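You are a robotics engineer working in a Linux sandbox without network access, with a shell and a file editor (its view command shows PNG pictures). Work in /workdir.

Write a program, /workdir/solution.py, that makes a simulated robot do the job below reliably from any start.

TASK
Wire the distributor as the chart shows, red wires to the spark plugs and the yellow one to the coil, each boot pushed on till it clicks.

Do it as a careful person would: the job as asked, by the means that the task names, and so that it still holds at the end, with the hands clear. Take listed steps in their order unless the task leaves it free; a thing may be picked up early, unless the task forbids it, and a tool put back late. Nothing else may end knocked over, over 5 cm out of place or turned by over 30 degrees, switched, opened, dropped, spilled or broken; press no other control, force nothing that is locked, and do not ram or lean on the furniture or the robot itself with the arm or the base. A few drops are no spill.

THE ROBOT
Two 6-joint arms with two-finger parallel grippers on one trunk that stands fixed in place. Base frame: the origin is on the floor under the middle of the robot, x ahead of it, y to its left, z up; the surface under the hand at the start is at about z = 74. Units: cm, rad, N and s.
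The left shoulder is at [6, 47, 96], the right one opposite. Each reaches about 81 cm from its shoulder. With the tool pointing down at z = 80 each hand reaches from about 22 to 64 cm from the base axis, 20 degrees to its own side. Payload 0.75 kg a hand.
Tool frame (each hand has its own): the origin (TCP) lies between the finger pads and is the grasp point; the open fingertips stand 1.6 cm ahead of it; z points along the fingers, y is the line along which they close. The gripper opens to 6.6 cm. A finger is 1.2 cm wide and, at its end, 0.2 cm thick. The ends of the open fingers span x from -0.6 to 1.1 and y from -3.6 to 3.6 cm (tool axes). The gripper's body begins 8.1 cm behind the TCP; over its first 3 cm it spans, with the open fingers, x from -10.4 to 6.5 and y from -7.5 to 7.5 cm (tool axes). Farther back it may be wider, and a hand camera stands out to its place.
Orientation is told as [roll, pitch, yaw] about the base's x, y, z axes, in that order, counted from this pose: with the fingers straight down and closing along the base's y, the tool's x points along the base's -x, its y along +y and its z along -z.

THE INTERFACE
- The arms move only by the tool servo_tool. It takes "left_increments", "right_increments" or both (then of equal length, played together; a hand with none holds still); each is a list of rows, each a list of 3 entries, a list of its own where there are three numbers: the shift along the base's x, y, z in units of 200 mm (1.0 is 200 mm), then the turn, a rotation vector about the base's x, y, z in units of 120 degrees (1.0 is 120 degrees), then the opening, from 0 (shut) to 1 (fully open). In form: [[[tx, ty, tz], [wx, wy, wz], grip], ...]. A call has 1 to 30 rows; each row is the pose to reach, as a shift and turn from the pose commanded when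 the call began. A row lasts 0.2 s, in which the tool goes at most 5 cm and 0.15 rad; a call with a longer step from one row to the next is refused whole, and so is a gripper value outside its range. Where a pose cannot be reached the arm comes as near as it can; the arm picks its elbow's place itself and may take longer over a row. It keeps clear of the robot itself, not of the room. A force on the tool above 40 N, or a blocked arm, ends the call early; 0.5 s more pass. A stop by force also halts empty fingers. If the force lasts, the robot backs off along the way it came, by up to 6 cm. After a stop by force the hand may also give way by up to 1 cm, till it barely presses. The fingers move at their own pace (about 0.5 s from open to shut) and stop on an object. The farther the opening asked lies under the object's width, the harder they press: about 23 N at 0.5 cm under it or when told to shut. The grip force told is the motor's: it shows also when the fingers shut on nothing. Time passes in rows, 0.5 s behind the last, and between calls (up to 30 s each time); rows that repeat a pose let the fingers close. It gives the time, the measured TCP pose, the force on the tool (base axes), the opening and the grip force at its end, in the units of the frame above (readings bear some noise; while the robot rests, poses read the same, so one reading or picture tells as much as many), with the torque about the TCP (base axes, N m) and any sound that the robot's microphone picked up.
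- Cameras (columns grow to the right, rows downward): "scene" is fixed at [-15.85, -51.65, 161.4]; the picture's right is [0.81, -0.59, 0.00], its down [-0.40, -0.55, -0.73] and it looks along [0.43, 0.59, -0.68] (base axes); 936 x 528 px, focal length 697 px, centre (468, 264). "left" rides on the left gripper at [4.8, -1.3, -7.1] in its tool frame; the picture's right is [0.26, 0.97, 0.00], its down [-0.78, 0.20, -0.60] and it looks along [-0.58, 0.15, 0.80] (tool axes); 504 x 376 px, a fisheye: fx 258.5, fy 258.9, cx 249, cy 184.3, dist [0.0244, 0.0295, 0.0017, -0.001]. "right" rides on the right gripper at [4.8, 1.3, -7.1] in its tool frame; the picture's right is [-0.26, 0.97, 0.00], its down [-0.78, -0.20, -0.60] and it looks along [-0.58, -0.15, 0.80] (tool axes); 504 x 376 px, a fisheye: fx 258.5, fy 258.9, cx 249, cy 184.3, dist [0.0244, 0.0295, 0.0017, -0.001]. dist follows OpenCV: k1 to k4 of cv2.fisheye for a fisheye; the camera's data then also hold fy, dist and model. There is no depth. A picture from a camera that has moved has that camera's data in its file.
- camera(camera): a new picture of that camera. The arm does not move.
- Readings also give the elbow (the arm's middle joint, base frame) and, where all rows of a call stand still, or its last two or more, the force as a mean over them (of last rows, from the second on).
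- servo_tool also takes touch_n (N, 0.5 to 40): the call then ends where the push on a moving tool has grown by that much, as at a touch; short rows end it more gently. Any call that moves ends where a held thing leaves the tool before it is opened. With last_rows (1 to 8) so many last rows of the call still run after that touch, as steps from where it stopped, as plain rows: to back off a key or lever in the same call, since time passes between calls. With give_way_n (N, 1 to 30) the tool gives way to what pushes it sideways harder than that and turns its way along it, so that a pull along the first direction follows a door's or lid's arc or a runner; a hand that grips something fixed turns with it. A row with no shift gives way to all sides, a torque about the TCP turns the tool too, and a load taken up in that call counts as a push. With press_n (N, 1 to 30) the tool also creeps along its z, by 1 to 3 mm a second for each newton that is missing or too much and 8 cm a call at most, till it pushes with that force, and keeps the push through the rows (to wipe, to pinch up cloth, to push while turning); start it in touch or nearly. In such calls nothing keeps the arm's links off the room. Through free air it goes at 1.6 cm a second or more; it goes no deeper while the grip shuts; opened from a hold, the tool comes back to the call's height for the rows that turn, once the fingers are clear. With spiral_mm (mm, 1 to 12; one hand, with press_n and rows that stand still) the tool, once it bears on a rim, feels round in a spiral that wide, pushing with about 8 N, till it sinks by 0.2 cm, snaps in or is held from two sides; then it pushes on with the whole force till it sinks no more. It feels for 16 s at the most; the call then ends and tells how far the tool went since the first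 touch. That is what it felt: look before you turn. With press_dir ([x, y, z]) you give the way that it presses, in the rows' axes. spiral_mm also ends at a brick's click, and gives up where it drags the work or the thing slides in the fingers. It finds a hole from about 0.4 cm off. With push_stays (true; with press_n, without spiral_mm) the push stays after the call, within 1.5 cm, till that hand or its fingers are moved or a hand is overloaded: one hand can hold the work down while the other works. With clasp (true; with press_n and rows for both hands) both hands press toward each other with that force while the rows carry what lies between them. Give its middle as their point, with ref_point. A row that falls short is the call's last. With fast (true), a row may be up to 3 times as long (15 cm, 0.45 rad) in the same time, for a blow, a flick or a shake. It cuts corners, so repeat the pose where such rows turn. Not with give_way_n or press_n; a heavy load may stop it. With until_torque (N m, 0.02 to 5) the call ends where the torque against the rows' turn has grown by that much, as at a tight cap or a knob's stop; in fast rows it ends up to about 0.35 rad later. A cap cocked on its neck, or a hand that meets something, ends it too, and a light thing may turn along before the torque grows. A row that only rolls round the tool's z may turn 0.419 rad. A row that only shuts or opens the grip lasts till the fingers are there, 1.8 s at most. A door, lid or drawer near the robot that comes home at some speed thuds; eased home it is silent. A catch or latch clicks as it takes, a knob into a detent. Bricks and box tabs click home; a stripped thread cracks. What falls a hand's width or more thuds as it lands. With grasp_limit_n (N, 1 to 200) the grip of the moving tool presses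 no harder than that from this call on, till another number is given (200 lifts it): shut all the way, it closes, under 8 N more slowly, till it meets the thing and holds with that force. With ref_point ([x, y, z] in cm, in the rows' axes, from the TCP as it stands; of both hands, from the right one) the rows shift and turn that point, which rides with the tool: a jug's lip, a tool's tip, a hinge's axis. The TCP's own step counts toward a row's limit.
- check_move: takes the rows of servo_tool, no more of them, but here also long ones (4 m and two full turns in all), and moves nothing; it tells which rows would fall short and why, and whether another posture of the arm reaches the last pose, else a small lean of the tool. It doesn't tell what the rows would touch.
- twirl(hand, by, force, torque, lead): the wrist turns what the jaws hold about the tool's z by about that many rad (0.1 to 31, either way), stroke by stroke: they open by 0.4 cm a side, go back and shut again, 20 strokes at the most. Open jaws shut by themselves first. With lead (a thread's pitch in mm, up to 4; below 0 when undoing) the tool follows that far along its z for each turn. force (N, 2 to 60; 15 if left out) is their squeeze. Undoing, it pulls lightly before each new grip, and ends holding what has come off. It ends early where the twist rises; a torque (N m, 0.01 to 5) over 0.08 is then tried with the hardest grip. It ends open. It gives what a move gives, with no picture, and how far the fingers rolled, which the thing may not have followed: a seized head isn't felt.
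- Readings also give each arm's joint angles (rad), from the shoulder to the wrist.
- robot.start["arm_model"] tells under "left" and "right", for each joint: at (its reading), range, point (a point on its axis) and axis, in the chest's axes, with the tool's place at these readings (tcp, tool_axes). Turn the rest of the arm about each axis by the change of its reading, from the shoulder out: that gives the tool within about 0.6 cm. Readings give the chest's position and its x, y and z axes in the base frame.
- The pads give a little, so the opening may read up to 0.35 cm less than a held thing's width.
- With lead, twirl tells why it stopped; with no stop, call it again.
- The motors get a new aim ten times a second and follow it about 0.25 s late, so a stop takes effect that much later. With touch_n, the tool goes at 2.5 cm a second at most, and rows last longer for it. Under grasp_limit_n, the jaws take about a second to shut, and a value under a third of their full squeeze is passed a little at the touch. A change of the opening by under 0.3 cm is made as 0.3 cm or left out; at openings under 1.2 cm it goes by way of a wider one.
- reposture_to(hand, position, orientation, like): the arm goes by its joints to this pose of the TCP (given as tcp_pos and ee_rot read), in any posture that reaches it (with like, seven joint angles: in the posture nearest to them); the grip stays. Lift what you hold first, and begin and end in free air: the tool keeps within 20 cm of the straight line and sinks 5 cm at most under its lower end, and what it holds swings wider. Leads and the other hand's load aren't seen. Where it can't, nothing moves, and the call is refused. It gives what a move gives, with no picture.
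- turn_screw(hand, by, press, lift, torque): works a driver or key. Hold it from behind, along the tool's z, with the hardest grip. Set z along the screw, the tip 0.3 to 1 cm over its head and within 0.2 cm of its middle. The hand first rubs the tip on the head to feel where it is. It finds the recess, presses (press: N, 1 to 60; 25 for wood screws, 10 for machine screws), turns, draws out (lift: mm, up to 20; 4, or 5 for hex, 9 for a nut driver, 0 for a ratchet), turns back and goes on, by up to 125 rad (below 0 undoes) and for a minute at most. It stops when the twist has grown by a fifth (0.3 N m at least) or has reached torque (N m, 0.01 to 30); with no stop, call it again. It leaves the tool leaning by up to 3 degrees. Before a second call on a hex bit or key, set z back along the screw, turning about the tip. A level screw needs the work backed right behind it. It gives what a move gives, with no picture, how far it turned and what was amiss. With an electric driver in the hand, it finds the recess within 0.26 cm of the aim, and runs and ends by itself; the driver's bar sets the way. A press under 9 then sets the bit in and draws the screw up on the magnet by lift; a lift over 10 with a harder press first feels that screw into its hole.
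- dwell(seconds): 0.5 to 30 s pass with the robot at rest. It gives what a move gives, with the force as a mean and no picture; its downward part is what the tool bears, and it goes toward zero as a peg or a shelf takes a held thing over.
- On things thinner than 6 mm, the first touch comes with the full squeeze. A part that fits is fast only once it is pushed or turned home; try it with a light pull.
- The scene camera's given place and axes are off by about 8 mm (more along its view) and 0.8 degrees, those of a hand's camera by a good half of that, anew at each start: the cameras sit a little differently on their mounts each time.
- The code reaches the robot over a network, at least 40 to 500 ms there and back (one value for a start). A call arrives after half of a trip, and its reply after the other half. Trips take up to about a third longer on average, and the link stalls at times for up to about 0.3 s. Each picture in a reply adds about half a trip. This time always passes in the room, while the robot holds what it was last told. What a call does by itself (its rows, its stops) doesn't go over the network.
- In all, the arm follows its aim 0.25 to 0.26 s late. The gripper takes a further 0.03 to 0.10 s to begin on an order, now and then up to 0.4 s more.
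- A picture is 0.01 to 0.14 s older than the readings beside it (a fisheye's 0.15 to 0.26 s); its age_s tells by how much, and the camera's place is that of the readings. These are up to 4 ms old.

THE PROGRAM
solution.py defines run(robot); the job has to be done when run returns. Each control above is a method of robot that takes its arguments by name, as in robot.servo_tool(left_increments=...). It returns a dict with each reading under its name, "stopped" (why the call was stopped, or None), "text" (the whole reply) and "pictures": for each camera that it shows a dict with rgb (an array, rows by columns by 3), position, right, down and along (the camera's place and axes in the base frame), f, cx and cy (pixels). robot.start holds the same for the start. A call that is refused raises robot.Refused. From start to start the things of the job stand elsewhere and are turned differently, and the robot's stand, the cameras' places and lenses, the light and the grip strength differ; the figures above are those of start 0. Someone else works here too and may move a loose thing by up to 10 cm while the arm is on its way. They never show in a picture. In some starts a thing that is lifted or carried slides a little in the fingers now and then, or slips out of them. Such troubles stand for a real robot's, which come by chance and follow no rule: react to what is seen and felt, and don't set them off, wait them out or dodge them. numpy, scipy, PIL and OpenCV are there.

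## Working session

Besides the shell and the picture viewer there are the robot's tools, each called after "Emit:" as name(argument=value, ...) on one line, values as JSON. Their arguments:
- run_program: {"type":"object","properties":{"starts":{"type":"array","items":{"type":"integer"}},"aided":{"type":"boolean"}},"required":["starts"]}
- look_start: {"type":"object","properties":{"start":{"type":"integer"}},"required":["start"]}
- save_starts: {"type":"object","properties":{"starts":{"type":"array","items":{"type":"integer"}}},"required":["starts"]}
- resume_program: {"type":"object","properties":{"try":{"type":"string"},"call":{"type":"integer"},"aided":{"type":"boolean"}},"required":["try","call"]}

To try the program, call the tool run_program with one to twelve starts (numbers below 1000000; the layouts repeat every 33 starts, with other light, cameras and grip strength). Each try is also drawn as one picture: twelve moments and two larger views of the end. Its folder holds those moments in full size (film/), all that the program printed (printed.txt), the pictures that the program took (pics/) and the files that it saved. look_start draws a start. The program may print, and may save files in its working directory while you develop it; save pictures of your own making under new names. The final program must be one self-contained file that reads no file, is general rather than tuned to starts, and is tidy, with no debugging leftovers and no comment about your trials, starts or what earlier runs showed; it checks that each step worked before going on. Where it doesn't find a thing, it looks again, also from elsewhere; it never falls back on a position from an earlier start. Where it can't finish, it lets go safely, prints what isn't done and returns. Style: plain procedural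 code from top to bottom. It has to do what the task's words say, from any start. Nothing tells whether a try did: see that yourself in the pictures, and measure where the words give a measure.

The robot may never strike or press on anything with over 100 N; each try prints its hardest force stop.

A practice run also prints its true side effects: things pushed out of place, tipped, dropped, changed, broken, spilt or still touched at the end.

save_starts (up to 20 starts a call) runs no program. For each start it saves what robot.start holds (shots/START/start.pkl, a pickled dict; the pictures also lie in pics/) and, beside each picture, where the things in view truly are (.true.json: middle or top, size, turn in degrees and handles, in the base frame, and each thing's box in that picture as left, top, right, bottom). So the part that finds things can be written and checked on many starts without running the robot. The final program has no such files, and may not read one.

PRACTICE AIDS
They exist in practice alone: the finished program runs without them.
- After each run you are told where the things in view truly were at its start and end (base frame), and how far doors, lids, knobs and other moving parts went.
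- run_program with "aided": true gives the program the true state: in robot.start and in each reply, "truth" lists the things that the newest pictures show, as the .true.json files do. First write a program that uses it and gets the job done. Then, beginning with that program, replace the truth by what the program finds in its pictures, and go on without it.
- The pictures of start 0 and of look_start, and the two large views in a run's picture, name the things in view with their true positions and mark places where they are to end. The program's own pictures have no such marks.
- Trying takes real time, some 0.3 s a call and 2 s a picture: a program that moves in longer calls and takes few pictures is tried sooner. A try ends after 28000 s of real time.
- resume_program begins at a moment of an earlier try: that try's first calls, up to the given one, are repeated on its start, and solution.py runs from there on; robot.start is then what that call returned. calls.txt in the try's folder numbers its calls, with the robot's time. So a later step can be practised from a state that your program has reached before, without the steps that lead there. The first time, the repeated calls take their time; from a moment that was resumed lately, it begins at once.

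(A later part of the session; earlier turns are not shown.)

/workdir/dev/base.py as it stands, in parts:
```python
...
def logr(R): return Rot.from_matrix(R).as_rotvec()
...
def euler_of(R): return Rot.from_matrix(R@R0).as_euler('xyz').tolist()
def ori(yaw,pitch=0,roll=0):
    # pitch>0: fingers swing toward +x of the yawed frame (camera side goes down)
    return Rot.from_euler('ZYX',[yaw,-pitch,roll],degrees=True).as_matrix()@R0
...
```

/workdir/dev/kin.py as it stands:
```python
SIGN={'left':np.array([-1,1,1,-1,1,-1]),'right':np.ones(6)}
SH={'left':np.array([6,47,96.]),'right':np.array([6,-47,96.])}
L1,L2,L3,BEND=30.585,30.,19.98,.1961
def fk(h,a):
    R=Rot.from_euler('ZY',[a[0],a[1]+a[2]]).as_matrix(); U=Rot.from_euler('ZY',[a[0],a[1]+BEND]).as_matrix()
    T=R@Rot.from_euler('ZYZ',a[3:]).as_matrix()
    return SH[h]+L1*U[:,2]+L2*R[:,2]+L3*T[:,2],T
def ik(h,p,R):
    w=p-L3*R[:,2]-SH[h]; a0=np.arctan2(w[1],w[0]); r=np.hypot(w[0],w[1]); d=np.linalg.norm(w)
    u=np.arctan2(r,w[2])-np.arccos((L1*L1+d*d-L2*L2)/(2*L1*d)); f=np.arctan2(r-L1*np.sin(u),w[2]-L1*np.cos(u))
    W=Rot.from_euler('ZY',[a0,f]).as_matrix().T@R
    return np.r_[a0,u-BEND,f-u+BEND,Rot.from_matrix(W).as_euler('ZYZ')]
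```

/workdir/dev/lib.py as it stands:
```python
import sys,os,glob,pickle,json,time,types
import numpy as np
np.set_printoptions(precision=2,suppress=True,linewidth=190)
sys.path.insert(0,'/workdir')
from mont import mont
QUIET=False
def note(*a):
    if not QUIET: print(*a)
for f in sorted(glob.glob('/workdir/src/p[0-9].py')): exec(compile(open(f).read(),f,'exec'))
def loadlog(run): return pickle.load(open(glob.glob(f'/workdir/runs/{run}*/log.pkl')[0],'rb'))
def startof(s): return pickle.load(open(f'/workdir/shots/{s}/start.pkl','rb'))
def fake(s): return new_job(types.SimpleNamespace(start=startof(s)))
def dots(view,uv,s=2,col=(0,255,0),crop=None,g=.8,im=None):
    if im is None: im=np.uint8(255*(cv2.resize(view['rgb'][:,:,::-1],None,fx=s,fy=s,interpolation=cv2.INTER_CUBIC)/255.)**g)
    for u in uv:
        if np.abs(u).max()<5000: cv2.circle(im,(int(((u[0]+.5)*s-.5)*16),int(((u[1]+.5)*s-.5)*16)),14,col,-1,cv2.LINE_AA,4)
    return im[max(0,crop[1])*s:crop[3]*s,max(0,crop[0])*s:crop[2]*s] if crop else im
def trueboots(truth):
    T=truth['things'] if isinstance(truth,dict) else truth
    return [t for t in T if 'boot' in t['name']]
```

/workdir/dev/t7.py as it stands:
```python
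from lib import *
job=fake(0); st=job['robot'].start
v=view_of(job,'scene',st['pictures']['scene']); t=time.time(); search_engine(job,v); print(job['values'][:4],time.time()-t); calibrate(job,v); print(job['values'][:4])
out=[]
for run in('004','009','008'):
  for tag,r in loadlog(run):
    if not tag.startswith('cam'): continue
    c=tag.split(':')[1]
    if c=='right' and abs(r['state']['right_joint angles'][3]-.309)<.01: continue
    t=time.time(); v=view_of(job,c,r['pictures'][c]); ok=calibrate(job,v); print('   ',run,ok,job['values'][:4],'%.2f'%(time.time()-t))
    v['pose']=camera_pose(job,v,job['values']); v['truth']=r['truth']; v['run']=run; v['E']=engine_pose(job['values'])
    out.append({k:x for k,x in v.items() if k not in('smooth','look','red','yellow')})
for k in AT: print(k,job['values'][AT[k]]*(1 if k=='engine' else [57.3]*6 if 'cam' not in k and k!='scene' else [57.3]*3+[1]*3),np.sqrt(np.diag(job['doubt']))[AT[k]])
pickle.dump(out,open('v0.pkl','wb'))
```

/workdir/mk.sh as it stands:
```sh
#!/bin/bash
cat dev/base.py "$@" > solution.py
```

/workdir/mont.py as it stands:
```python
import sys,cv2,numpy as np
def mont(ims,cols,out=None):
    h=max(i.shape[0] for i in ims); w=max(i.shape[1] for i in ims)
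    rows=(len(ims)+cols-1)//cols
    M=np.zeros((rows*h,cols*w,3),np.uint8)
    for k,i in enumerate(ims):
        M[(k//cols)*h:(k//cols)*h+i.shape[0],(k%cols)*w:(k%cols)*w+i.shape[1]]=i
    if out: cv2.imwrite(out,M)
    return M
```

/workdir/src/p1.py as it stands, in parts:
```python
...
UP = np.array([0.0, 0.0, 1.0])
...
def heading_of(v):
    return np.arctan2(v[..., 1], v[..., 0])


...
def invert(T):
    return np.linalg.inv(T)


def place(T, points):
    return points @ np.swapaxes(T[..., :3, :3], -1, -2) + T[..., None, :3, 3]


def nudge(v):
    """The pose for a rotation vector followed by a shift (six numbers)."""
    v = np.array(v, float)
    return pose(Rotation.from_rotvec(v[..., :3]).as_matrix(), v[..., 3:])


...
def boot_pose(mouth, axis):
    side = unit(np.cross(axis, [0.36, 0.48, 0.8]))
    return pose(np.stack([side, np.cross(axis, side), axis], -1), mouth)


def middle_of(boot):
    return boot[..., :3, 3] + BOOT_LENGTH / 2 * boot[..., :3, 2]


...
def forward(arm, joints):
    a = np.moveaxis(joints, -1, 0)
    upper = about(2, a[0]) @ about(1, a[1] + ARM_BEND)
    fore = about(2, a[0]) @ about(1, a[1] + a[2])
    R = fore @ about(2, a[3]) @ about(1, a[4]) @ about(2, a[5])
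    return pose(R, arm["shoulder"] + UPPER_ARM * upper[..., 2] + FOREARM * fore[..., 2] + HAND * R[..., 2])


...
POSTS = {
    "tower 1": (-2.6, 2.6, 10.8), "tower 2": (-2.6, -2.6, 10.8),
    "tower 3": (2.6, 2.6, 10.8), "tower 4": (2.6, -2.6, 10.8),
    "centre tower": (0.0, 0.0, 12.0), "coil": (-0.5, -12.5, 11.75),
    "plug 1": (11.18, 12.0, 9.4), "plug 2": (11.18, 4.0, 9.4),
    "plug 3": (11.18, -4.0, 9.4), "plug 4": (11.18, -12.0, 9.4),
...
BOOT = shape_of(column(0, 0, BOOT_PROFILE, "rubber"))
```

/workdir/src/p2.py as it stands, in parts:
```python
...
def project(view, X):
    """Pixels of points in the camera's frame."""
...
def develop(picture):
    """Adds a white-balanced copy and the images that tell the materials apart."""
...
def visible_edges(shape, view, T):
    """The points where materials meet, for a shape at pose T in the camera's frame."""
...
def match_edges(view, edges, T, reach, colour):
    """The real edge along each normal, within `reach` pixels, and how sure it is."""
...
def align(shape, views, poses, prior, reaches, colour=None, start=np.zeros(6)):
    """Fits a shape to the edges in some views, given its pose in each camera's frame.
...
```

View /workdir/v/a.png

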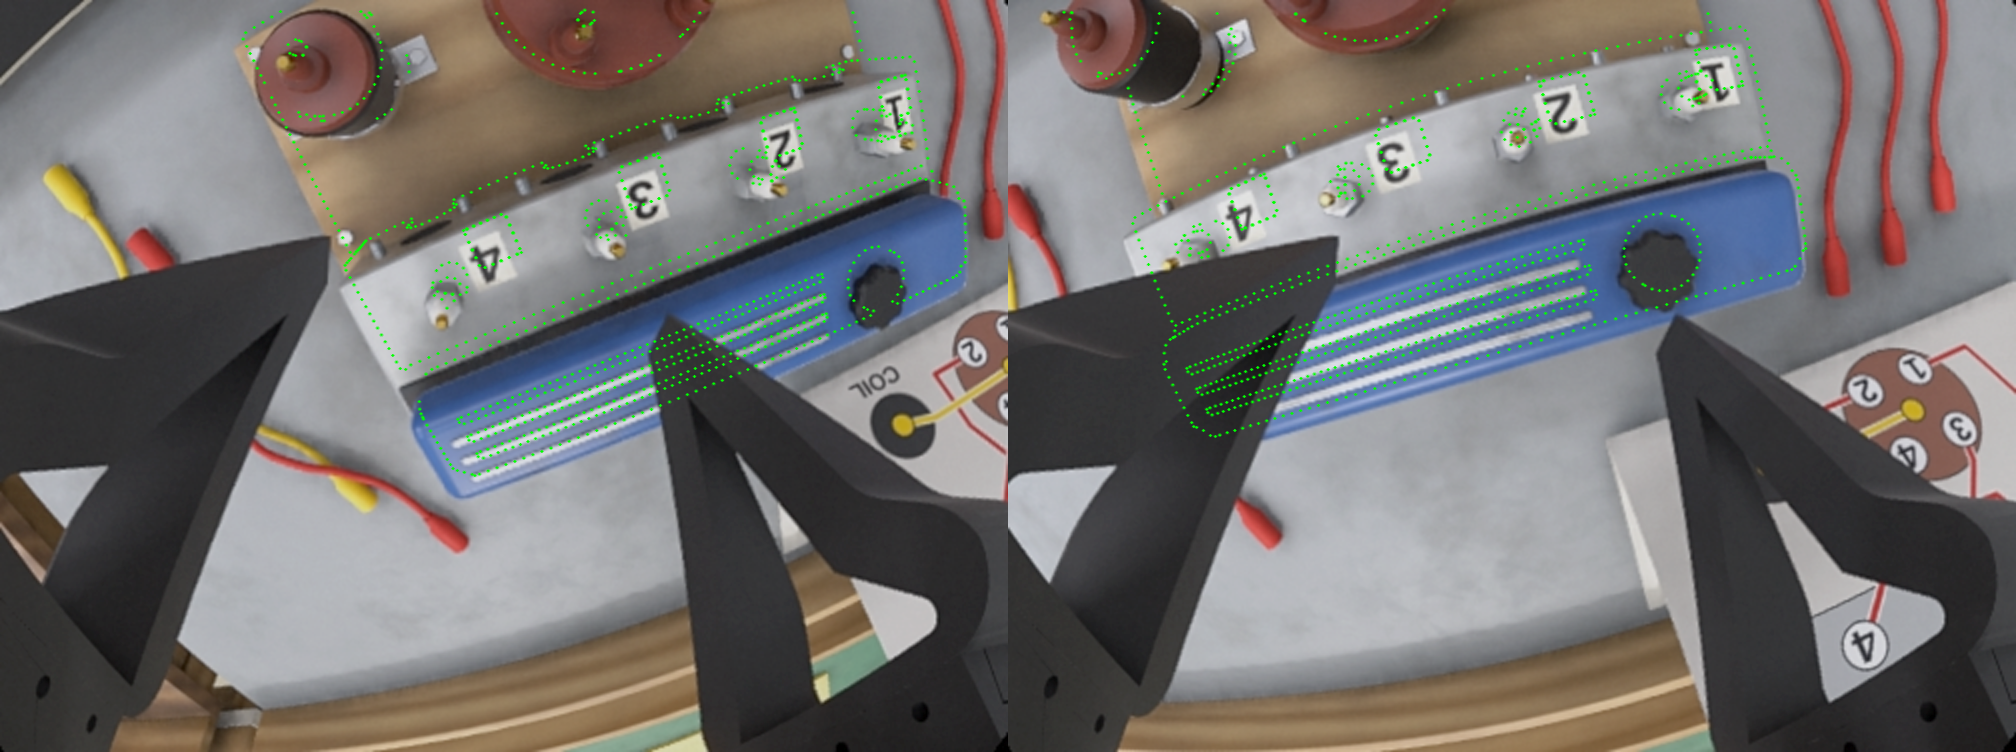

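```bash
cd /workdir/dev; sed -i '/boxes += \[((x - 0.17/d' ../src/p1.py; python t7.py | tail -9; cat > t9.py <<'E'
from lib import *
from scipy.optimize import least_squares
V=pickle.load(open('v0.pkl','rb')); V=[v for v in V if v['run']!='004' and v['camera']!='scene']
def truepose(v):
    T1=place(v['E'],np.array([POSTS['tower 1']]))[0]; off=T1+[0,0,2.1]-[28.9,17.6,86.9]
    B=[t for t in trueboots(v['truth']) if t['centre'][2]>85]
    if not B: return None
    t=B[0]; return np.array(t['centre'])+off,t
prior=np.diag(np.array([.2,.2,.001,.6,.6,.6])**2)
ims=[];fits=[]
for i,v0 in enumerate(V):
    v=develop(v0); tp=truepose(v)
    if tp is None: continue
    c,t=tp; B=boot_pose(c-2.1*UP,UP); T=invert(v['pose'])@B
    ch,left,met,s=align(BOOT,[v],[T],prior,[8,6,4,3,2,2],'red'); F=B@nudge(ch); u=F[:3,2]
    print(v['run'],v['camera'],middle_of(F)-c,'tilt %.0f toward %.0f'%(np.degrees(np.arccos(u[2])),np.degrees(heading_of(u))),t['tilt'],t['yaw'],met,s,np.sqrt(np.diag(left))[[0,1,3,4,5]])
    if t['tilt']<4: fits.append((v,T@nudge(ch)))
    if i in(0,4,12,13,15,20,35,38):
        T=T@nudge(ch); e=visible_edges(BOOT,v,T); uv=project(v,place(T,e[0])); m=uv.mean(0).astype(int); g,w=match_edges(v,e,T,2,'red')
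        im=dots(v,uv,4); ims.append(dots(v,g[w>0],4,(255,255,0),(m[0]-55,m[1]-85,m[0]+55,m[1]+85),im=im))
mont(ims,4,'../v/a.png')
E
python t9.py
```

```text
    008 True [31.37 14.93 73.95  0.01] 0.10
engine [31.37 14.93 73.95  0.01] [0.08 0.09 0.08 0.  ]
scene [ 0.28 -0.58 -0.53  1.03 -0.42 -0.05] [0.   0.   0.   0.25 0.14 0.11]
left [ 0.96  0.49 -0.44 -1.33  1.86 -0.2 ] [0.   0.   0.   0.   0.   0.01]
left drift [-0.   -0.13 -0.01  0.03 -0.14  0.05] [0. 0. 0. 0. 0. 0.]
left camera [ 0.07  0.12  0.04  0.01 -0.08  0.11] [0.   0.01 0.01 0.08 0.05 0.05]
right [-0.   -0.18  0.38  1.45 -2.15  0.09] [0.   0.   0.01 0.   0.   0.01]
right drift [ 0.08 -0.12  0.01  0.02  0.04  0.02] [0. 0. 0. 0. 0. 0.]
right camera [-0.69  0.3   0.32 -0.3   0.2   0.71] [0.   0.01 0.01 0.12 0.12 0.1 ]
009 left [-0.06  0.02  0.01] tilt 4 toward -166 2 -88.0 [186] [222] [0.02 0.02 0.04 0.04 0.01]
009 left [-0.06  0.04  0.05] tilt 5 toward -151 3 -88.0 [186] [222] [0.02 0.02 0.04 0.04 0.01]
009 left [-0.03 -0.04  0.05] tilt 4 toward -147 3 -88.0 [179] [222] [0.02 0.02 0.05 0.05 0.01]
009 left [-0.04  0.04  0.06] tilt 4 toward -144 3 -88.0 [182] [222] [0.02 0.02 0.04 0.05 0.01]
009 right [0.06 0.13 0.03] tilt 4 toward -116 3 -88.0 [95] [126] [0.06 0.03 0.08 0.17 0.03]
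009 left [0.01 0.02 0.09] tilt 4 toward -152 2 -88.0 [182] [224] [0.02 0.02 0.04 0.05 0.01]
009 left [-0.08  0.02  0.01] tilt 3 toward -164 2 -88.0 [183] [224] [0.02 0.02 0.04 0.04 0.01]
009 left [-0.06  0.    0.07] tilt 5 toward -167 2 -88.0 [187] [222] [0.02 0.02 0.04 0.05 0.01]
009 left [-0.08 -0.01  0.11] tilt 4 toward -171 2 -88.0 [182] [222] [0.02 0.02 0.05 0.05 0.01]
009 left [-0.07  0.05  0.12] tilt 2 toward -172 2 -88.0 [179] [222] [0.02 0.02 0.04 0.05 0.01]
009 left [-0.04  0.06  0.07] tilt 2 toward -173 2 -88.0 [173] [222] [0.02 0.02 0.05 0.05 0.01]
009 left [-0.13  0.1   0.17] tilt 2 toward -179 2 -88.0 [182] [226] [0.02 0.02 0.05 0.05 0.01]
009 left [-0.15  0.05  0.06] tilt 4 toward -179 2 -88.0 [181] [222] [0.02 0.02 0.05 0.05 0.01]
009 left [-0.14  0.05  0.07] tilt 5 toward 178 2 -88.0 [174] [224] [0.02 0.02 0.04 0.05 0.01]
009 left [-0.1   0.08  0.07] tilt 4 toward 170 2 -89.0 [199] [224] [0.02 0.02 0.04 0.05 0.01]
009 left [-0.19  0.08  0.09] tilt 4 toward 172 2 -89.0 [176] [222] [0.02 0.02 0.05 0.05 0.01]
009 left [-0.23  0.09  0.11] tilt 3 toward 150 2 -89.0 [173] [218] [0.02 0.02 0.05 0.05 0.01]
009 left [-0.13  0.08  0.08] tilt 2 toward 125 1 -89.0 [176] [218] [0.02 0.02 0.05 0.06 0.01]
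009 left [-0.11  0.07  0.12] tilt 3 toward 172 1 -89.0 [160] [216] [0.02 0.02 0.06 0.06 0.01]
009 right [-0.01 -0.12  0.09] tilt 1 toward 45 1 -89.0 [82] [131] [0.09 0.04 0.09 0.22 0.05]
009 left [-0.17  0.07  0.11] tilt 2 toward -175 1 -89.0 [167] [216] [0.02 0.02 0.06 0.06 0.01]
009 left [-0.15  0.03  0.12] tilt 4 toward -175 0 -90.0 [181] [210] [0.02 0.02 0.06 0.05 0.01]
009 left [-0.14  0.06  0.11] tilt 3 toward 166 1 -92.0 [113] [160] [0.04 0.04 0.08 0.07 0.03]
009 right [ 0.01 -0.03  0.06] tilt 3 toward -90 1 -92.0 [124] [143] [0.08 0.04 0.07 0.14 0.05]
009 left [-0.08  0.05  0.08] tilt 2 toward 155 1 -92.0 [116] [160] [0.04 0.04 0.08 0.06 0.03]
009 right [-0.01 -0.14  0.1 ] tilt 4 toward -96 1 -92.0 [133] [147] [0.08 0.04 0.06 0.12 0.05]
008 left [-0.06  0.03  0.03] tilt 4 toward -166 2 -88.0 [184] [222] [0.02 0.02 0.04 0.04 0.01]
008 left [-0.1   0.03  0.1 ] tilt 5 toward -150 3 -88.0 [189] [222] [0.02 0.02 0.04 0.05 0.01]
008 left [-0.1   0.01  0.1 ] tilt 4 toward -146 3 -88.0 [184] [222] [0.02 0.02 0.04 0.05 0.01]
008 left [-0.06  0.02  0.11] tilt 4 toward -144 3 -88.0 [187] [222] [0.02 0.02 0.04 0.04 0.01]
008 right [0.03 0.05 0.05] tilt 4 toward -115 3 -88.0 [94] [124] [0.07 0.03 0.08 0.17 0.03]
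008 left [-0.04  0.07  0.01] tilt 4 toward -154 2 -88.0 [194] [222] [0.02 0.02 0.04 0.05 0.01]
008 left [-0.1   0.05  0.07] tilt 4 toward -163 2 -88.0 [189] [222] [0.02 0.02 0.04 0.05 0.01]
008 left [-0.07  0.08  0.09] tilt 4 toward -168 2 -88.0 [190] [222] [0.02 0.02 0.04 0.04 0.01]
008 left [-0.1   0.01  0.1 ] tilt 5 toward -168 2 -88.0 [186] [222] [0.02 0.02 0.04 0.05 0.01]
008 left [-0.07  0.06  0.13] tilt 4 toward -172 2 -88.0 [184] [222] [0.02 0.02 0.04 0.05 0.01]
008 left [-0.06  0.01  0.05] tilt 3 toward -166 1 -89.0 [183] [220] [0.02 0.02 0.05 0.05 0.01]
008 left [-0.06  0.01  0.19] tilt 6 toward -5 8 -90.0 [191] [214] [0.02 0.02 0.06 0.07 0.01]
008 left [-0.11  0.05  0.1 ] tilt 7 toward 0 8 -90.0 [189] [214] [0.02 0.01 0.05 0.06 0.01]
008 left [-0.08  0.06  0.05] tilt 13 toward -8 21 -94.0 [168] [224] [0.03 0.03 0.07 0.08 0.02]
008 left [-0.01  0.07  0.11] tilt 16 toward -3 22 -96.0 [170] [222] [0.03 0.03 0.07 0.08 0.02]
008 left [-0.03  0.06  0.07] tilt 16 toward -2 23 -101.0 [166] [222] [0.03 0.03 0.06 0.07 0.01]
008 left [0.   0.11 0.12] tilt 12 toward -5 22 -105.0 [154] [196] [0.04 0.03 0.07 0.09 0.02]
008 left [-0.03  0.12  0.1 ] tilt 14 toward -0 21 -106.0 [170] [226] [0.03 0.02 0.06 0.07 0.01]
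008 left [-0.02  0.1   0.05] tilt 14 toward 2 19 -108.0 [175] [230] [0.03 0.02 0.07 0.07 0.01]
008 right [-0.02 -0.17  0.04] tilt 18 toward -13 19 -108.0 [78] [132] [0.13 0.05 0.09 0.26 0.05]
008 left [-0.09  0.04  0.13] tilt 10 toward 12 16 -108.0 [157] [240] [0.03 0.02 0.06 0.07 0.02]
008 left [-0.03  0.07  0.09] tilt 9 toward 17 16 -108.0 [119] [146] [0.04 0.04 0.13 0.12 0.02]
008 right [0.02 0.02 0.08] tilt 15 toward -10 16 -108.0 [113] [122] [0.09 0.04 0.09 0.21 0.04]
```

View /workdir/v/a.png

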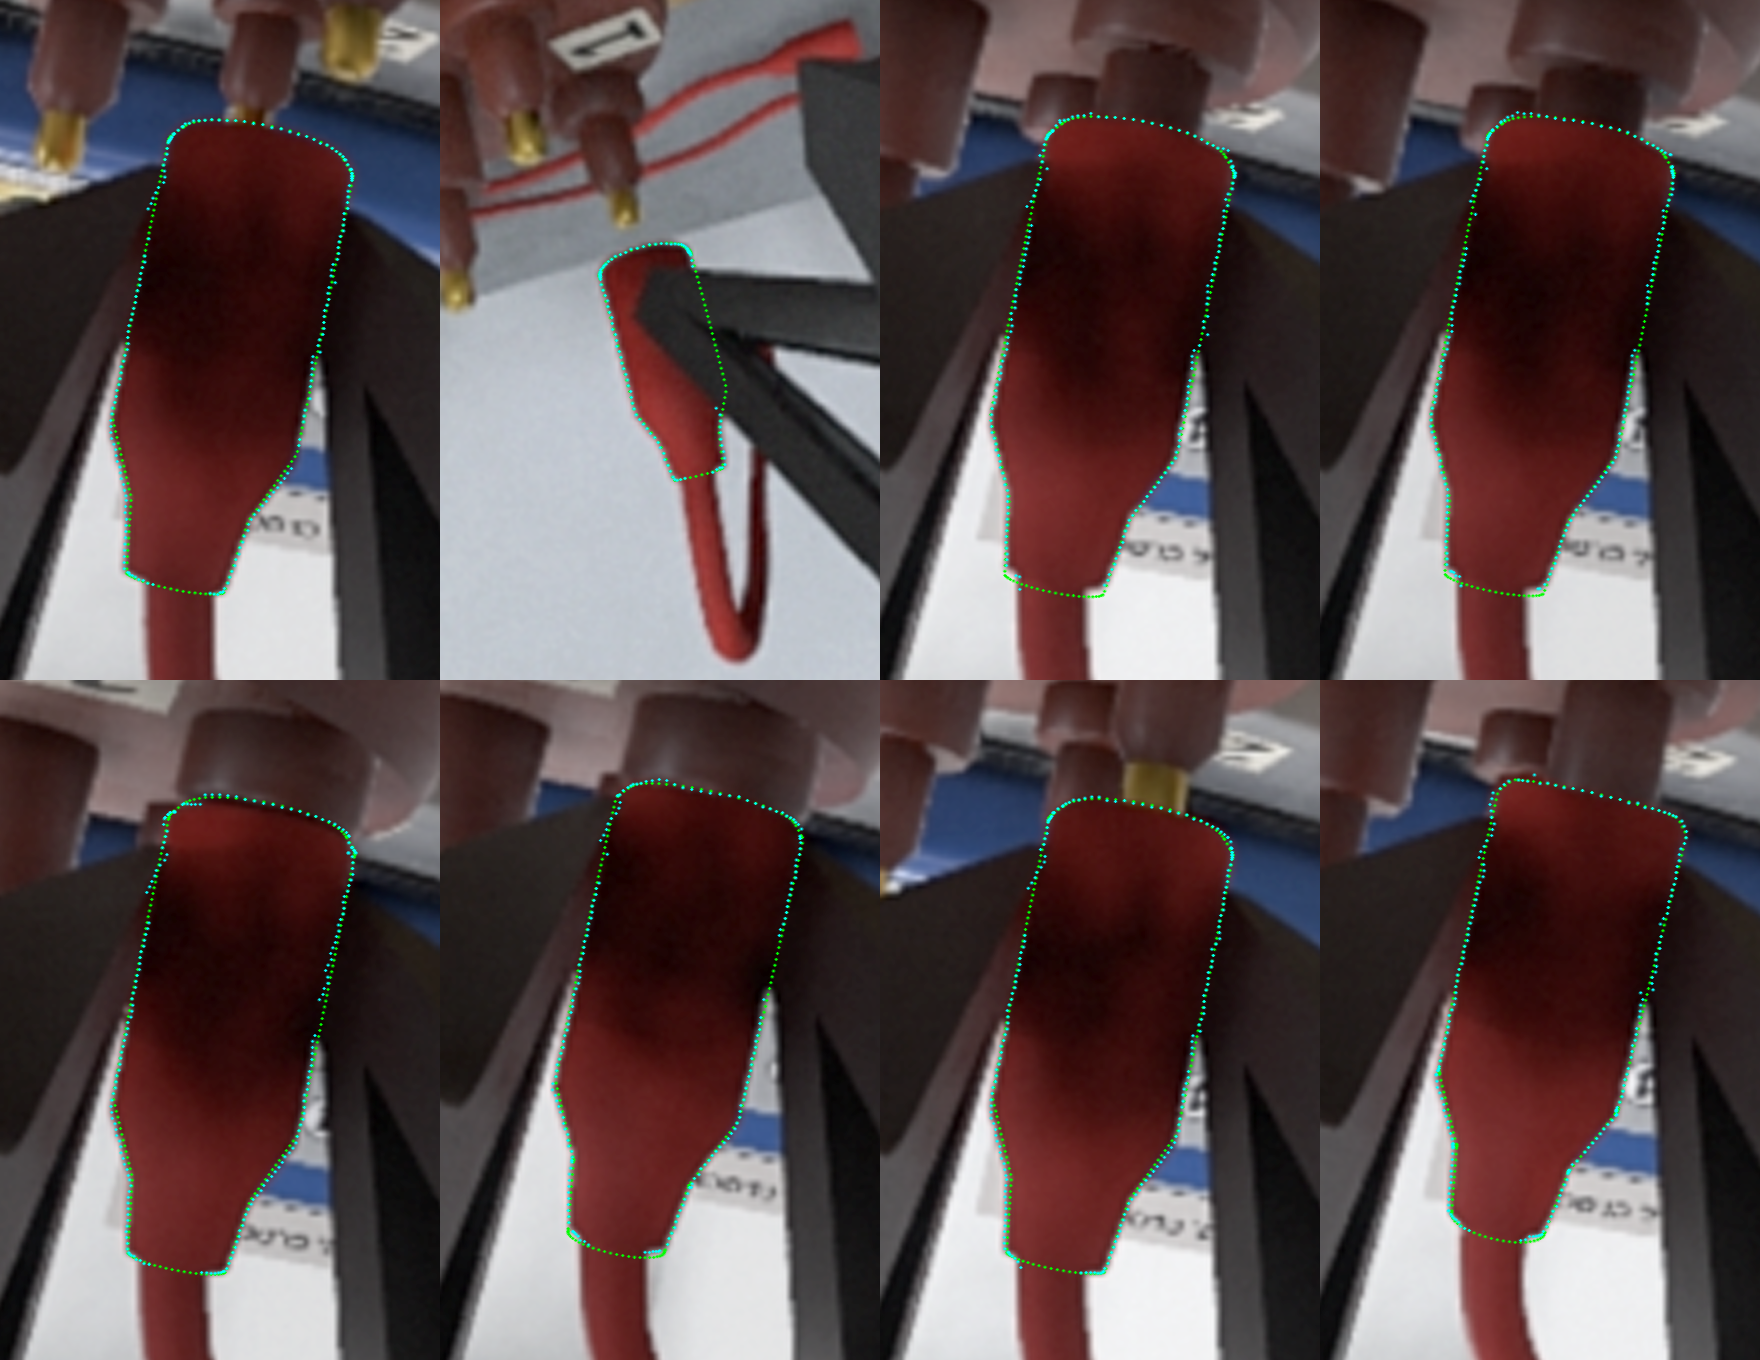

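```bash
cd /workdir/dev; cat > t10.py <<'E'
from lib import *
def jac(arm,a):
    T=forward(arm,a); Ts=forward(arm,a+1e-5*np.eye(6))
    return np.c_[(Ts[:,:3,3]-T[:3,3])/100,Rotation.from_matrix(Ts[:,:3,:3]@T[:3,:3].T).as_rotvec()].T/1e-5
for s in(0,3):
    L=pickle.load(open(f'../runs/010_start{s}/log.pkl','rb')); job=fake(s)
    for h in HANDS:
        X=[(a,SENSE[h]*np.array(r[h+'_joint angles'])[JOINTS],np.r_[r[h+'_contact_force'],r[h+'_ft_torque']]) for hh,a,r in L if hh==h][1:]
        U=np.array([q-a for a,q,w in X]); tau=np.array([jac(job[h],q).T@w for a,q,w in X])
        print(s,h)
        for j in range(6):
            k,c=np.polyfit(U[:,j],tau[:,j],1); print('  j',j,'k %.0f  zero at %.1f mrad  corr %.2f tau range %.2f %.2f'%(k,-c/k*1000,np.corrcoef(U[:,j],tau[:,j])[0,1],tau[:,j].min(),tau[:,j].max()))
job=fake(0)
for run in('009','008'):
  for tag,r in loadlog(run):
    if tag=='servo':
        q=SENSE['left']*np.array(r['left_joint angles'])[JOINTS]; print(q*1000,r['left_ee_rot'],jac(job['left'],q).T@np.r_[r['left_contact_force'],r['left_ft_torque']])
E
python t10.py | cut -c1-170 | head -75
```

```text
0 left
  j 0 k 79  zero at 3.4 mrad  corr 0.35 tau range -1.95 1.35
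  j 1 k 127  zero at 9.0 mrad  corr 0.89 tau range -1.67 2.60
  j 2 k 276  zero at 4.3 mrad  corr 0.87 tau range -2.64 2.87
  j 3 k 37  zero at -2.8 mrad  corr 0.18 tau range -1.04 0.87
  j 4 k 16  zero at 16.4 mrad  corr 0.10 tau range -1.80 1.33
  j 5 k 6  zero at 4.0 mrad  corr 0.49 tau range -0.11 0.09
0 right
  j 0 k 59  zero at 2.3 mrad  corr 0.39 tau range -1.25 1.14
  j 1 k 119  zero at 16.2 mrad  corr 0.88 tau range -2.39 3.72
  j 2 k 242  zero at 2.9 mrad  corr 0.63 tau range -3.72 4.19
  j 3 k 22  zero at -4.0 mrad  corr 0.22 tau range -0.55 0.72
  j 4 k 132  zero at 1.1 mrad  corr 0.54 tau range -2.36 2.30
  j 5 k 3  zero at -1.5 mrad  corr 0.22 tau range -0.11 0.15
3 left
  j 0 k 84  zero at 0.2 mrad  corr 0.37 tau range -2.00 1.68
  j 1 k 116  zero at 8.2 mrad  corr 0.94 tau range -1.55 2.46
  j 2 k 254  zero at 4.3 mrad  corr 0.85 tau range -2.60 2.61
  j 3 k 3  zero at 62.9 mrad  corr 0.02 tau range -1.14 0.80
  j 4 k 45  zero at -0.1 mrad  corr 0.25 tau range -1.72 1.24
  j 5 k 5  zero at 3.0 mrad  corr 0.28 tau range -0.13 0.10
3 right
  j 0 k 59  zero at -1.3 mrad  corr 0.26 tau range -1.54 1.13
  j 1 k 117  zero at 18.0 mrad  corr 0.80 tau range -2.95 4.09
  j 2 k 339  zero at 3.8 mrad  corr 0.77 tau range -4.02 4.50
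  j 3 k 26  zero at 1.4 mrad  corr 0.26 tau range -0.54 0.77
  j 4 k 137  zero at 2.4 mrad  corr 0.52 tau range -2.57 2.77
  j 5 k 6  zero at -3.0 mrad  corr 0.38 tau range -0.09 0.13
[-1431.   213.  2260.  1241.  1037. -2302.] [0.058, -0.962, -0.049] [-1.5   1.14 -2.12  0.6  -1.72 -0.01]
[-1428.   206.  2260.  1241.  1037. -2293.] [0.061, -0.962, -0.054] [-1.41  1.78 -1.3   0.31 -1.82 -0.01]
[-1424.   206.  2260.  1241.  1037. -2290.] [0.064, -0.962, -0.056] [-0.68  2.24  0.6  -0.46 -1.16 -0.04]
[-1424.   204.  2260.  1246.  1031. -2302.] [0.044, -0.962, -0.039] [-0.33  0.38 -0.05 -0.16 -0.11 -0.08]
[-1424.   204.  2260.  1253.  1028. -2316.] [0.021, -0.965, -0.019] [-0.54 -0.79 -0.61  0.11  0.27 -0.05]
[-1424.   213.  2262.  1260.  1025. -2334.] [0.01, -0.965, -0.009] [-0.13 -1.89 -1.69  0.67  0.65 -0.07]
[-1424.   227.  2265.  1271.  1019. -2354.] [0.01, -0.965, -0.007] [-0.35 -1.85 -1.98  0.77  0.47 -0.05]
[-1426.   236.  2272.  1278.  1018. -2372.] [0.012, -0.965, -0.007] [-0.02 -1.67 -1.67  0.69  0.6  -0.06]
[-1426.   246.  2276.  1286.  1012. -2388.] [0.01, -0.965, -0.007] [-0.32 -1.59 -1.59  0.62  0.5  -0.02]
[-1428.   257.  2276.  1302.  1009. -2405.] [0.004, -0.97, -0.011] [ 0.09 -1.72 -1.37  0.61  0.7  -0.08]
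[-1429.   262.  2279.  1312.  1005. -2424.] [-0.007, -0.972, 0.0] [-1.51 -2.88 -3.23  1.2   0.3  -0.06]
[-1431.   269.  2285.  1326.  1004. -2443.] [-0.014, -0.978, 0.002] [-1.4  -4.25 -3.87  1.55  0.9  -0.06]
[-1431.   271.  2292.  1342.  1002. -2463.] [-0.024, -0.982, 0.005] [-2.27 -5.22 -4.69  1.78  1.03 -0.08]
[-1431.   286.  2295.  1354.   998. -2480.] [-0.019, -0.985, -0.002] [-1.6  -4.31 -4.22  1.69  0.93 -0.07]
[-1433.   288.  2299.  1363.   998. -2494.] [-0.032, -0.986, 0.009] [-1.9  -6.52 -5.36  2.23  1.47 -0.01]
[-1433.   290.  2302.  1375.   998. -2510.] [-0.044, -0.991, 0.017] [-1.11 -7.54 -5.3   2.29  2.37 -0.04]
[-1433.   298.  2306.  1389.   997. -2531.] [-0.049, -0.996, 0.019] [-2.05 -8.05 -6.09  2.5   2.41 -0.05]
[-1435.   298.  2307.  1389.   997. -2508.] [-0.016, -0.996, -0.021] [-1.45 -3.55 -7.02  3.18 -0.11  0.01]
[-1433.   297.  2313.  1353.   986. -2496.] [0.002, -0.969, -0.016] [-0.92 -1.72 -3.13  1.37 -0.01 -0.01]
[-1590.   209.  2318.  1154.  1105. -2402.] [0.056, -0.956, -0.044] [-0.55  1.84 -0.72  0.12 -1.95 -0.01]
[-1424.   213.  2258.  1246.  1031. -2300.] [0.054, -0.962, -0.047] [-1.52  0.97 -2.27  0.59 -1.58 -0.06]
[-1419.   206.  2258.  1244.  1031. -2288.] [0.061, -0.96, -0.054] [-1.6   1.82 -1.24  0.3  -1.89  0.03]
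[-1415.   204.  2258.  1244.  1031. -2286.] [0.063, -0.96, -0.053] [-1.17  1.69 -0.46 -0.1  -1.26 -0.05]
[-1415.   204.  2258.  1251.  1026. -2299.] [0.042, -0.962, -0.037] [-0.63 -0.27 -0.95  0.2  -0.19 -0.07]
[-1414.   204.  2258.  1258.  1023. -2311.] [0.024, -0.964, -0.023] [-1.06 -0.95 -1.82  0.56 -0.21 -0.04]
[-1414.   211.  2260.  1265.  1019. -2327.] [0.012, -0.965, -0.01] [-0.33 -1.36 -1.65  0.59  0.3  -0.06]
[-1414.   223.  2260.  1274.  1014. -2340.] [0.012, -0.965, -0.014] [-0.35 -1.25 -1.34  0.45  0.34 -0.05]
[-1414.   230.  2264.  1279.  1012. -2356.] [0.007, -0.965, -0.005] [-0.58 -1.97 -1.78  0.59  0.48 -0.09]
[-1414.   236.  2264.  1288.  1011. -2365.] [0.005, -0.969, -0.005] [-1.08 -3.02 -1.66  0.53  0.93 -0.04]
[-1414.   251.  2267.  1300.  1004. -2382.] [0.01, -0.969, -0.012] [-0.82 -1.51 -1.35  0.56  0.36  0.07]
[-1414.   258.  2269.  1304.  1004. -2396.] [0.006, -0.967, -0.007] [-0.83 -2.62 -1.83  0.63  0.68 -0.04]
[-1415.   267.  2271.  1314.  1002. -2410.] [0.005, -0.971, -0.009] [-1.33 -2.69 -1.84  0.56  0.71 -0.05]
[-1415.   271.  2272.  1319.  1002. -2419.] [0.0, -0.974, -0.005] [-1.51 -4.46 -2.26  0.8   1.3  -0.  ]
[-1415.   278.  2274.  1330.  1004. -2428.] [0.004, -0.979, -0.007] [-0.38 -5.1  -0.9   0.42  2.4   0.03]
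[-1415.   283.  2274.  1335.  1005. -2442.] [-0.003, -0.983, 0.002] [-0.13 -6.41 -0.81  0.59  3.34  0.13]
[-1415.   286.  2274.  1339.  1007. -2452.] [-0.012, -0.986, 0.012] [-0.98 -8.02 -1.22  0.68  3.89  0.13]
[-1415.   293.  2274.  1347.  1009. -2468.] [-0.019, -0.99, 0.019] [-0.53 -9.04 -0.51  0.35  4.87  0.08]
[-1414.   326.  2276.  1354.   984. -2482.] [0.009, -0.969, -0.011] [-0.84 -2.45 -1.28  0.43  0.81 -0.07]
[-1567.   236.  2288.  1176.  1096. -2393.] [0.054, -0.963, -0.047] [-1.29  1.3  -2.19  0.71 -2.3   0.01]
```

```bash
cd /workdir; cat > dev/e7.py <<'E'
def run(robot):
    log=[]; h='right'; p=np.array([46,-36,80.]); R=ori(55,40)
    r=robot.reposture_to(hand=h,position=(p+[0,0,10]).tolist(),orientation=euler_of(R)); p=p+[0,0,10]
    def mv(a):
        nonlocal p,R
        p1,R1=fk(h,a); n=int(np.ceil(np.linalg.norm(p1-p)/2))
        r=robot.servo_tool(right_increments=[[((p1-p)/20*k/n).tolist(),(logr(R1@R.T)/(2*np.pi/3)*k/n).tolist(),0] for k in range(1,n+1)]); p,R=p1,R1; log.append((h,a.copy(),r)); print(r['right_tcp_pos'],r['right_contact_force'],r['stopped']); return r
    for z in(78,76.5,76,75.5,75,74.5,74,73.5,73,72.5):
        r=mv(ik(h,np.array([46,-36,z]),R))
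        if r['right_contact_force'][2]>20: break
    a0=ik(h,p,R)
    for j,s in((0,.012),(2,.012),(3,.025),(4,.02),(1,.015),(5,.03)):
        for k in(1,2,0,-1,-2,0): mv(a0+k*s*np.eye(6)[j]*.6)
    mv(ik(h,p+[0,0,8],R))
    pickle.dump(log,open('log.pkl','wb'))
E
./mk.sh dev/kin.py dev/e7.py
```

```text
(no output)
```

Emit:
run_program(starts=[0])

```text
start 0: the program crashed; ended at 30 s after 35 calls; force stops 0; side effects: none; picture: runs/011_start0/film.png
truly, at the start (base frame, cm): red plug wire middle [40.1, 42.0, 74.4]; red boot middle [25.4, 38.8, 74.9], turned -87.0 degrees; red boot middle [55.1, 40.3, 74.9], turned -87.0 degrees; red plug wire middle [39.0, 47.4, 74.4]; red boot middle [24.4, 43.7, 74.9], turned -85.0 degrees; red boot middle [54.1, 46.2, 74.9], turned -85.0 degrees; red plug wire middle [35.9, 53.3, 74.4]; red boot middle [21.3, 49.6, 74.9], turned -85.0 degrees; red boot middle [51.0, 52.2, 74.9], turned -85.0 degrees; red plug wire middle [48.5, -12.7, 75.0]; red boot middle [33.6, -14.8, 74.9], turned -74.0 degrees; red boot middle [62.3, -6.6, 74.9], turned -75.0 degrees; yellow coil wire middle [41.5, -17.2, 74.4]; yellow boot middle [26.5, -18.5, 74.9], turned -76.0 degrees; yellow boot middle [55.3, -11.2, 74.9], turned -76.0 degrees; wiring chart middle [71.9, 42.2, 87.3], turned -88.0 degrees
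truly, at the end (base frame, cm): red plug wire middle [40.1, 42.0, 74.4]; red boot middle [25.4, 38.8, 74.9], turned -87.0 degrees; red boot middle [55.1, 40.3, 74.9], turned -87.0 degrees; red plug wire middle [39.0, 47.4, 74.4]; red boot middle [24.4, 43.7, 74.9], turned -85.0 degrees; red boot middle [54.1, 46.2, 74.9], turned -85.0 degrees; red plug wire middle [35.9, 53.3, 74.4]; red boot middle [21.3, 49.6, 74.9], turned -85.0 degrees; red boot middle [51.0, 52.2, 74.9], turned -85.0 degrees; red plug wire middle [48.5, -12.7, 75.0]; red boot middle [33.6, -14.8, 74.9], turned -74.0 degrees; red boot middle [62.3, -6.6, 74.9], turned -75.0 degrees; yellow coil wire middle [41.5, -17.2, 74.4]; yellow boot middle [26.5, -18.5, 74.9], turned -76.0 degrees; yellow boot middle [55.3, -11.2, 74.9], turned -76.0 degrees; wiring chart middle [71.9, 42.2, 87.3], turned -88.0 degrees
[45.83, -36.08, 78.01] [-0.1, -1.2, 4.9] None
[45.5, -36.05, 76.24] [-7.6, -1.8, 6.5] None
[45.54, -36.04, 76.05] [-17.9, -3.8, 20.7] None
[45.65, -36.04, 76.06] [-11.6, -8.0, 17.2] None
[45.67, -36.03, 76.06] [-15.4, -9.9, 16.6] None
[45.66, -36.03, 76.06] [-14.6, -1.3, 15.9] None
[45.77, -36.02, 76.06] [-9.4, -0.6, 14.6] None
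[45.76, -36.02, 76.06] [-12.0, 3.7, 12.3] None
[45.77, -36.02, 76.06] [-6.0, -2.6, 11.3] None
[45.77, -36.03, 76.06] [-2.3, -1.5, 9.6] None
[45.77, -36.02, 76.07] [1.2, -1.4, 9.7] None
[45.79, -36.02, 76.06] [-10.1, -1.9, 13.1] None
[45.87, -36.0, 76.08] [-7.3, -3.0, 8.0] None
[46.07, -35.99, 76.06] [-13.4, -1.4, 8.5] None
[46.09, -35.99, 76.07] [-1.6, -0.6, 8.1] None
[46.12, -35.99, 76.08] [-1.2, -3.0, 8.7] None
[46.15, -36.0, 76.08] [-3.5, -3.5, 9.6] None
[46.14, -35.99, 76.09] [-0.1, 1.3, 5.3] None
[46.13, -35.99, 76.09] [4.1, 1.5, 4.2] None
[46.11, -35.98, 76.09] [1.8, 1.7, 6.1] None
[46.12, -35.98, 76.09] [1.2, -0.4, 7.2] None
[46.11, -35.94, 76.1] [3.3, -0.5, 3.2] None
[46.04, -35.8, 76.12] [1.9, 0.2, 2.9] None
[46.02, -35.76, 76.07] [0.2, -2.0, 9.0] None
[46.02, -35.75, 76.07] [-6.0, -0.3, 13.1] None
[46.03, -35.73, 76.05] [-7.8, 0.6, 15.4] None
[46.03, -35.73, 76.07] [-2.9, 0.4, 11.4] None
[46.02, -35.73, 76.09] [-9.8, 0.9, 13.9] None
[46.04, -35.74, 76.07] [-8.5, -2.6, 23.0] None
[46.03, -35.74, 76.08] [-2.8, 0.5, 9.7] None
[46.02, -35.74, 76.08] [-3.1, 0.5, 6.1] None
[46.02, -35.74, 76.07] [-2.3, 2.1, 1.8] None
[46.08, -35.78, 76.08] [0.8, 0.8, 8.1] None
Traceback (most recent call last):
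  File "solution.py", line 111, in run
    for k in(1,2,0,-1,-2,0): mv(a0+k*s*np.eye(6)[j]*.6)
                             ~~^^^^^^^^^^^^^^^^^^^^^^^^
  File "solution.py", line 105, in mv
    r=robot.servo_tool(right_increments=[[((p1-p)/20*k/n).tolist(),(logr(R1@R.T)/(2*np.pi/3)*k/n).tolist(),0] for k in range(1,n+1)]); p,R=p1,R1; log.append((h,a.copy(),r)); print(r['right_tcp_pos'],r['right_contact_force'],r['stopped']); return r
Refused: the rows must be a list of 1 to 30 entries
```

```bash
cd /workdir/dev; cat > t10.py <<'E'
from lib import *
def jac(arm,a):
    T=forward(arm,a); Ts=forward(arm,a+1e-5*np.eye(6))
    return np.c_[(Ts[:,:3,3]-T[:3,3])/100,Rotation.from_matrix(Ts[:,:3,:3]@T[:3,:3].T).as_rotvec()].T/1e-5
L=loadlog('011'); job=fake(0); h='right'
X=[(a,SENSE[h]*np.array(r[h+'_joint angles'])[JOINTS],np.r_[r[h+'_contact_force'],r[h+'_ft_torque']]) for hh,a,r in L][:-1]
U=np.array([q-a for a,q,w in X]); tau=np.array([jac(job[h],q).T@w for a,q,w in X])
for u,t in zip(U,tau): print(np.int32(1000*u),t)
for j in range(6):
    k,c=np.polyfit(tau[:,j],U[:,j],1); print('  j',j,'k %.0f  zero at %.1f mrad  corr %.2f tau range %.2f %.2f'%(1/k,c*1000,np.corrcoef(U[:,j],tau[:,j])[0,1],tau[:,j].min(),tau[:,j].max()))
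E
python t10.py
```

```text
Traceback (most recent call last):
  File "/workdir/dev/t10.py", line 5, in <module>
    L=loadlog('011'); job=fake(0); h='right'
  File "/workdir/dev/lib.py", line 10, in loadlog
    def loadlog(run): return pickle.load(open(glob.glob(f'/workdir/runs/{run}*/log.pkl')[0],'rb'))
                                              ~~~~~~~~~~~~~~~~~~~~~~~~~~~~~~~~~~~~~~~~~~^^^
IndexError: list index out of range
```

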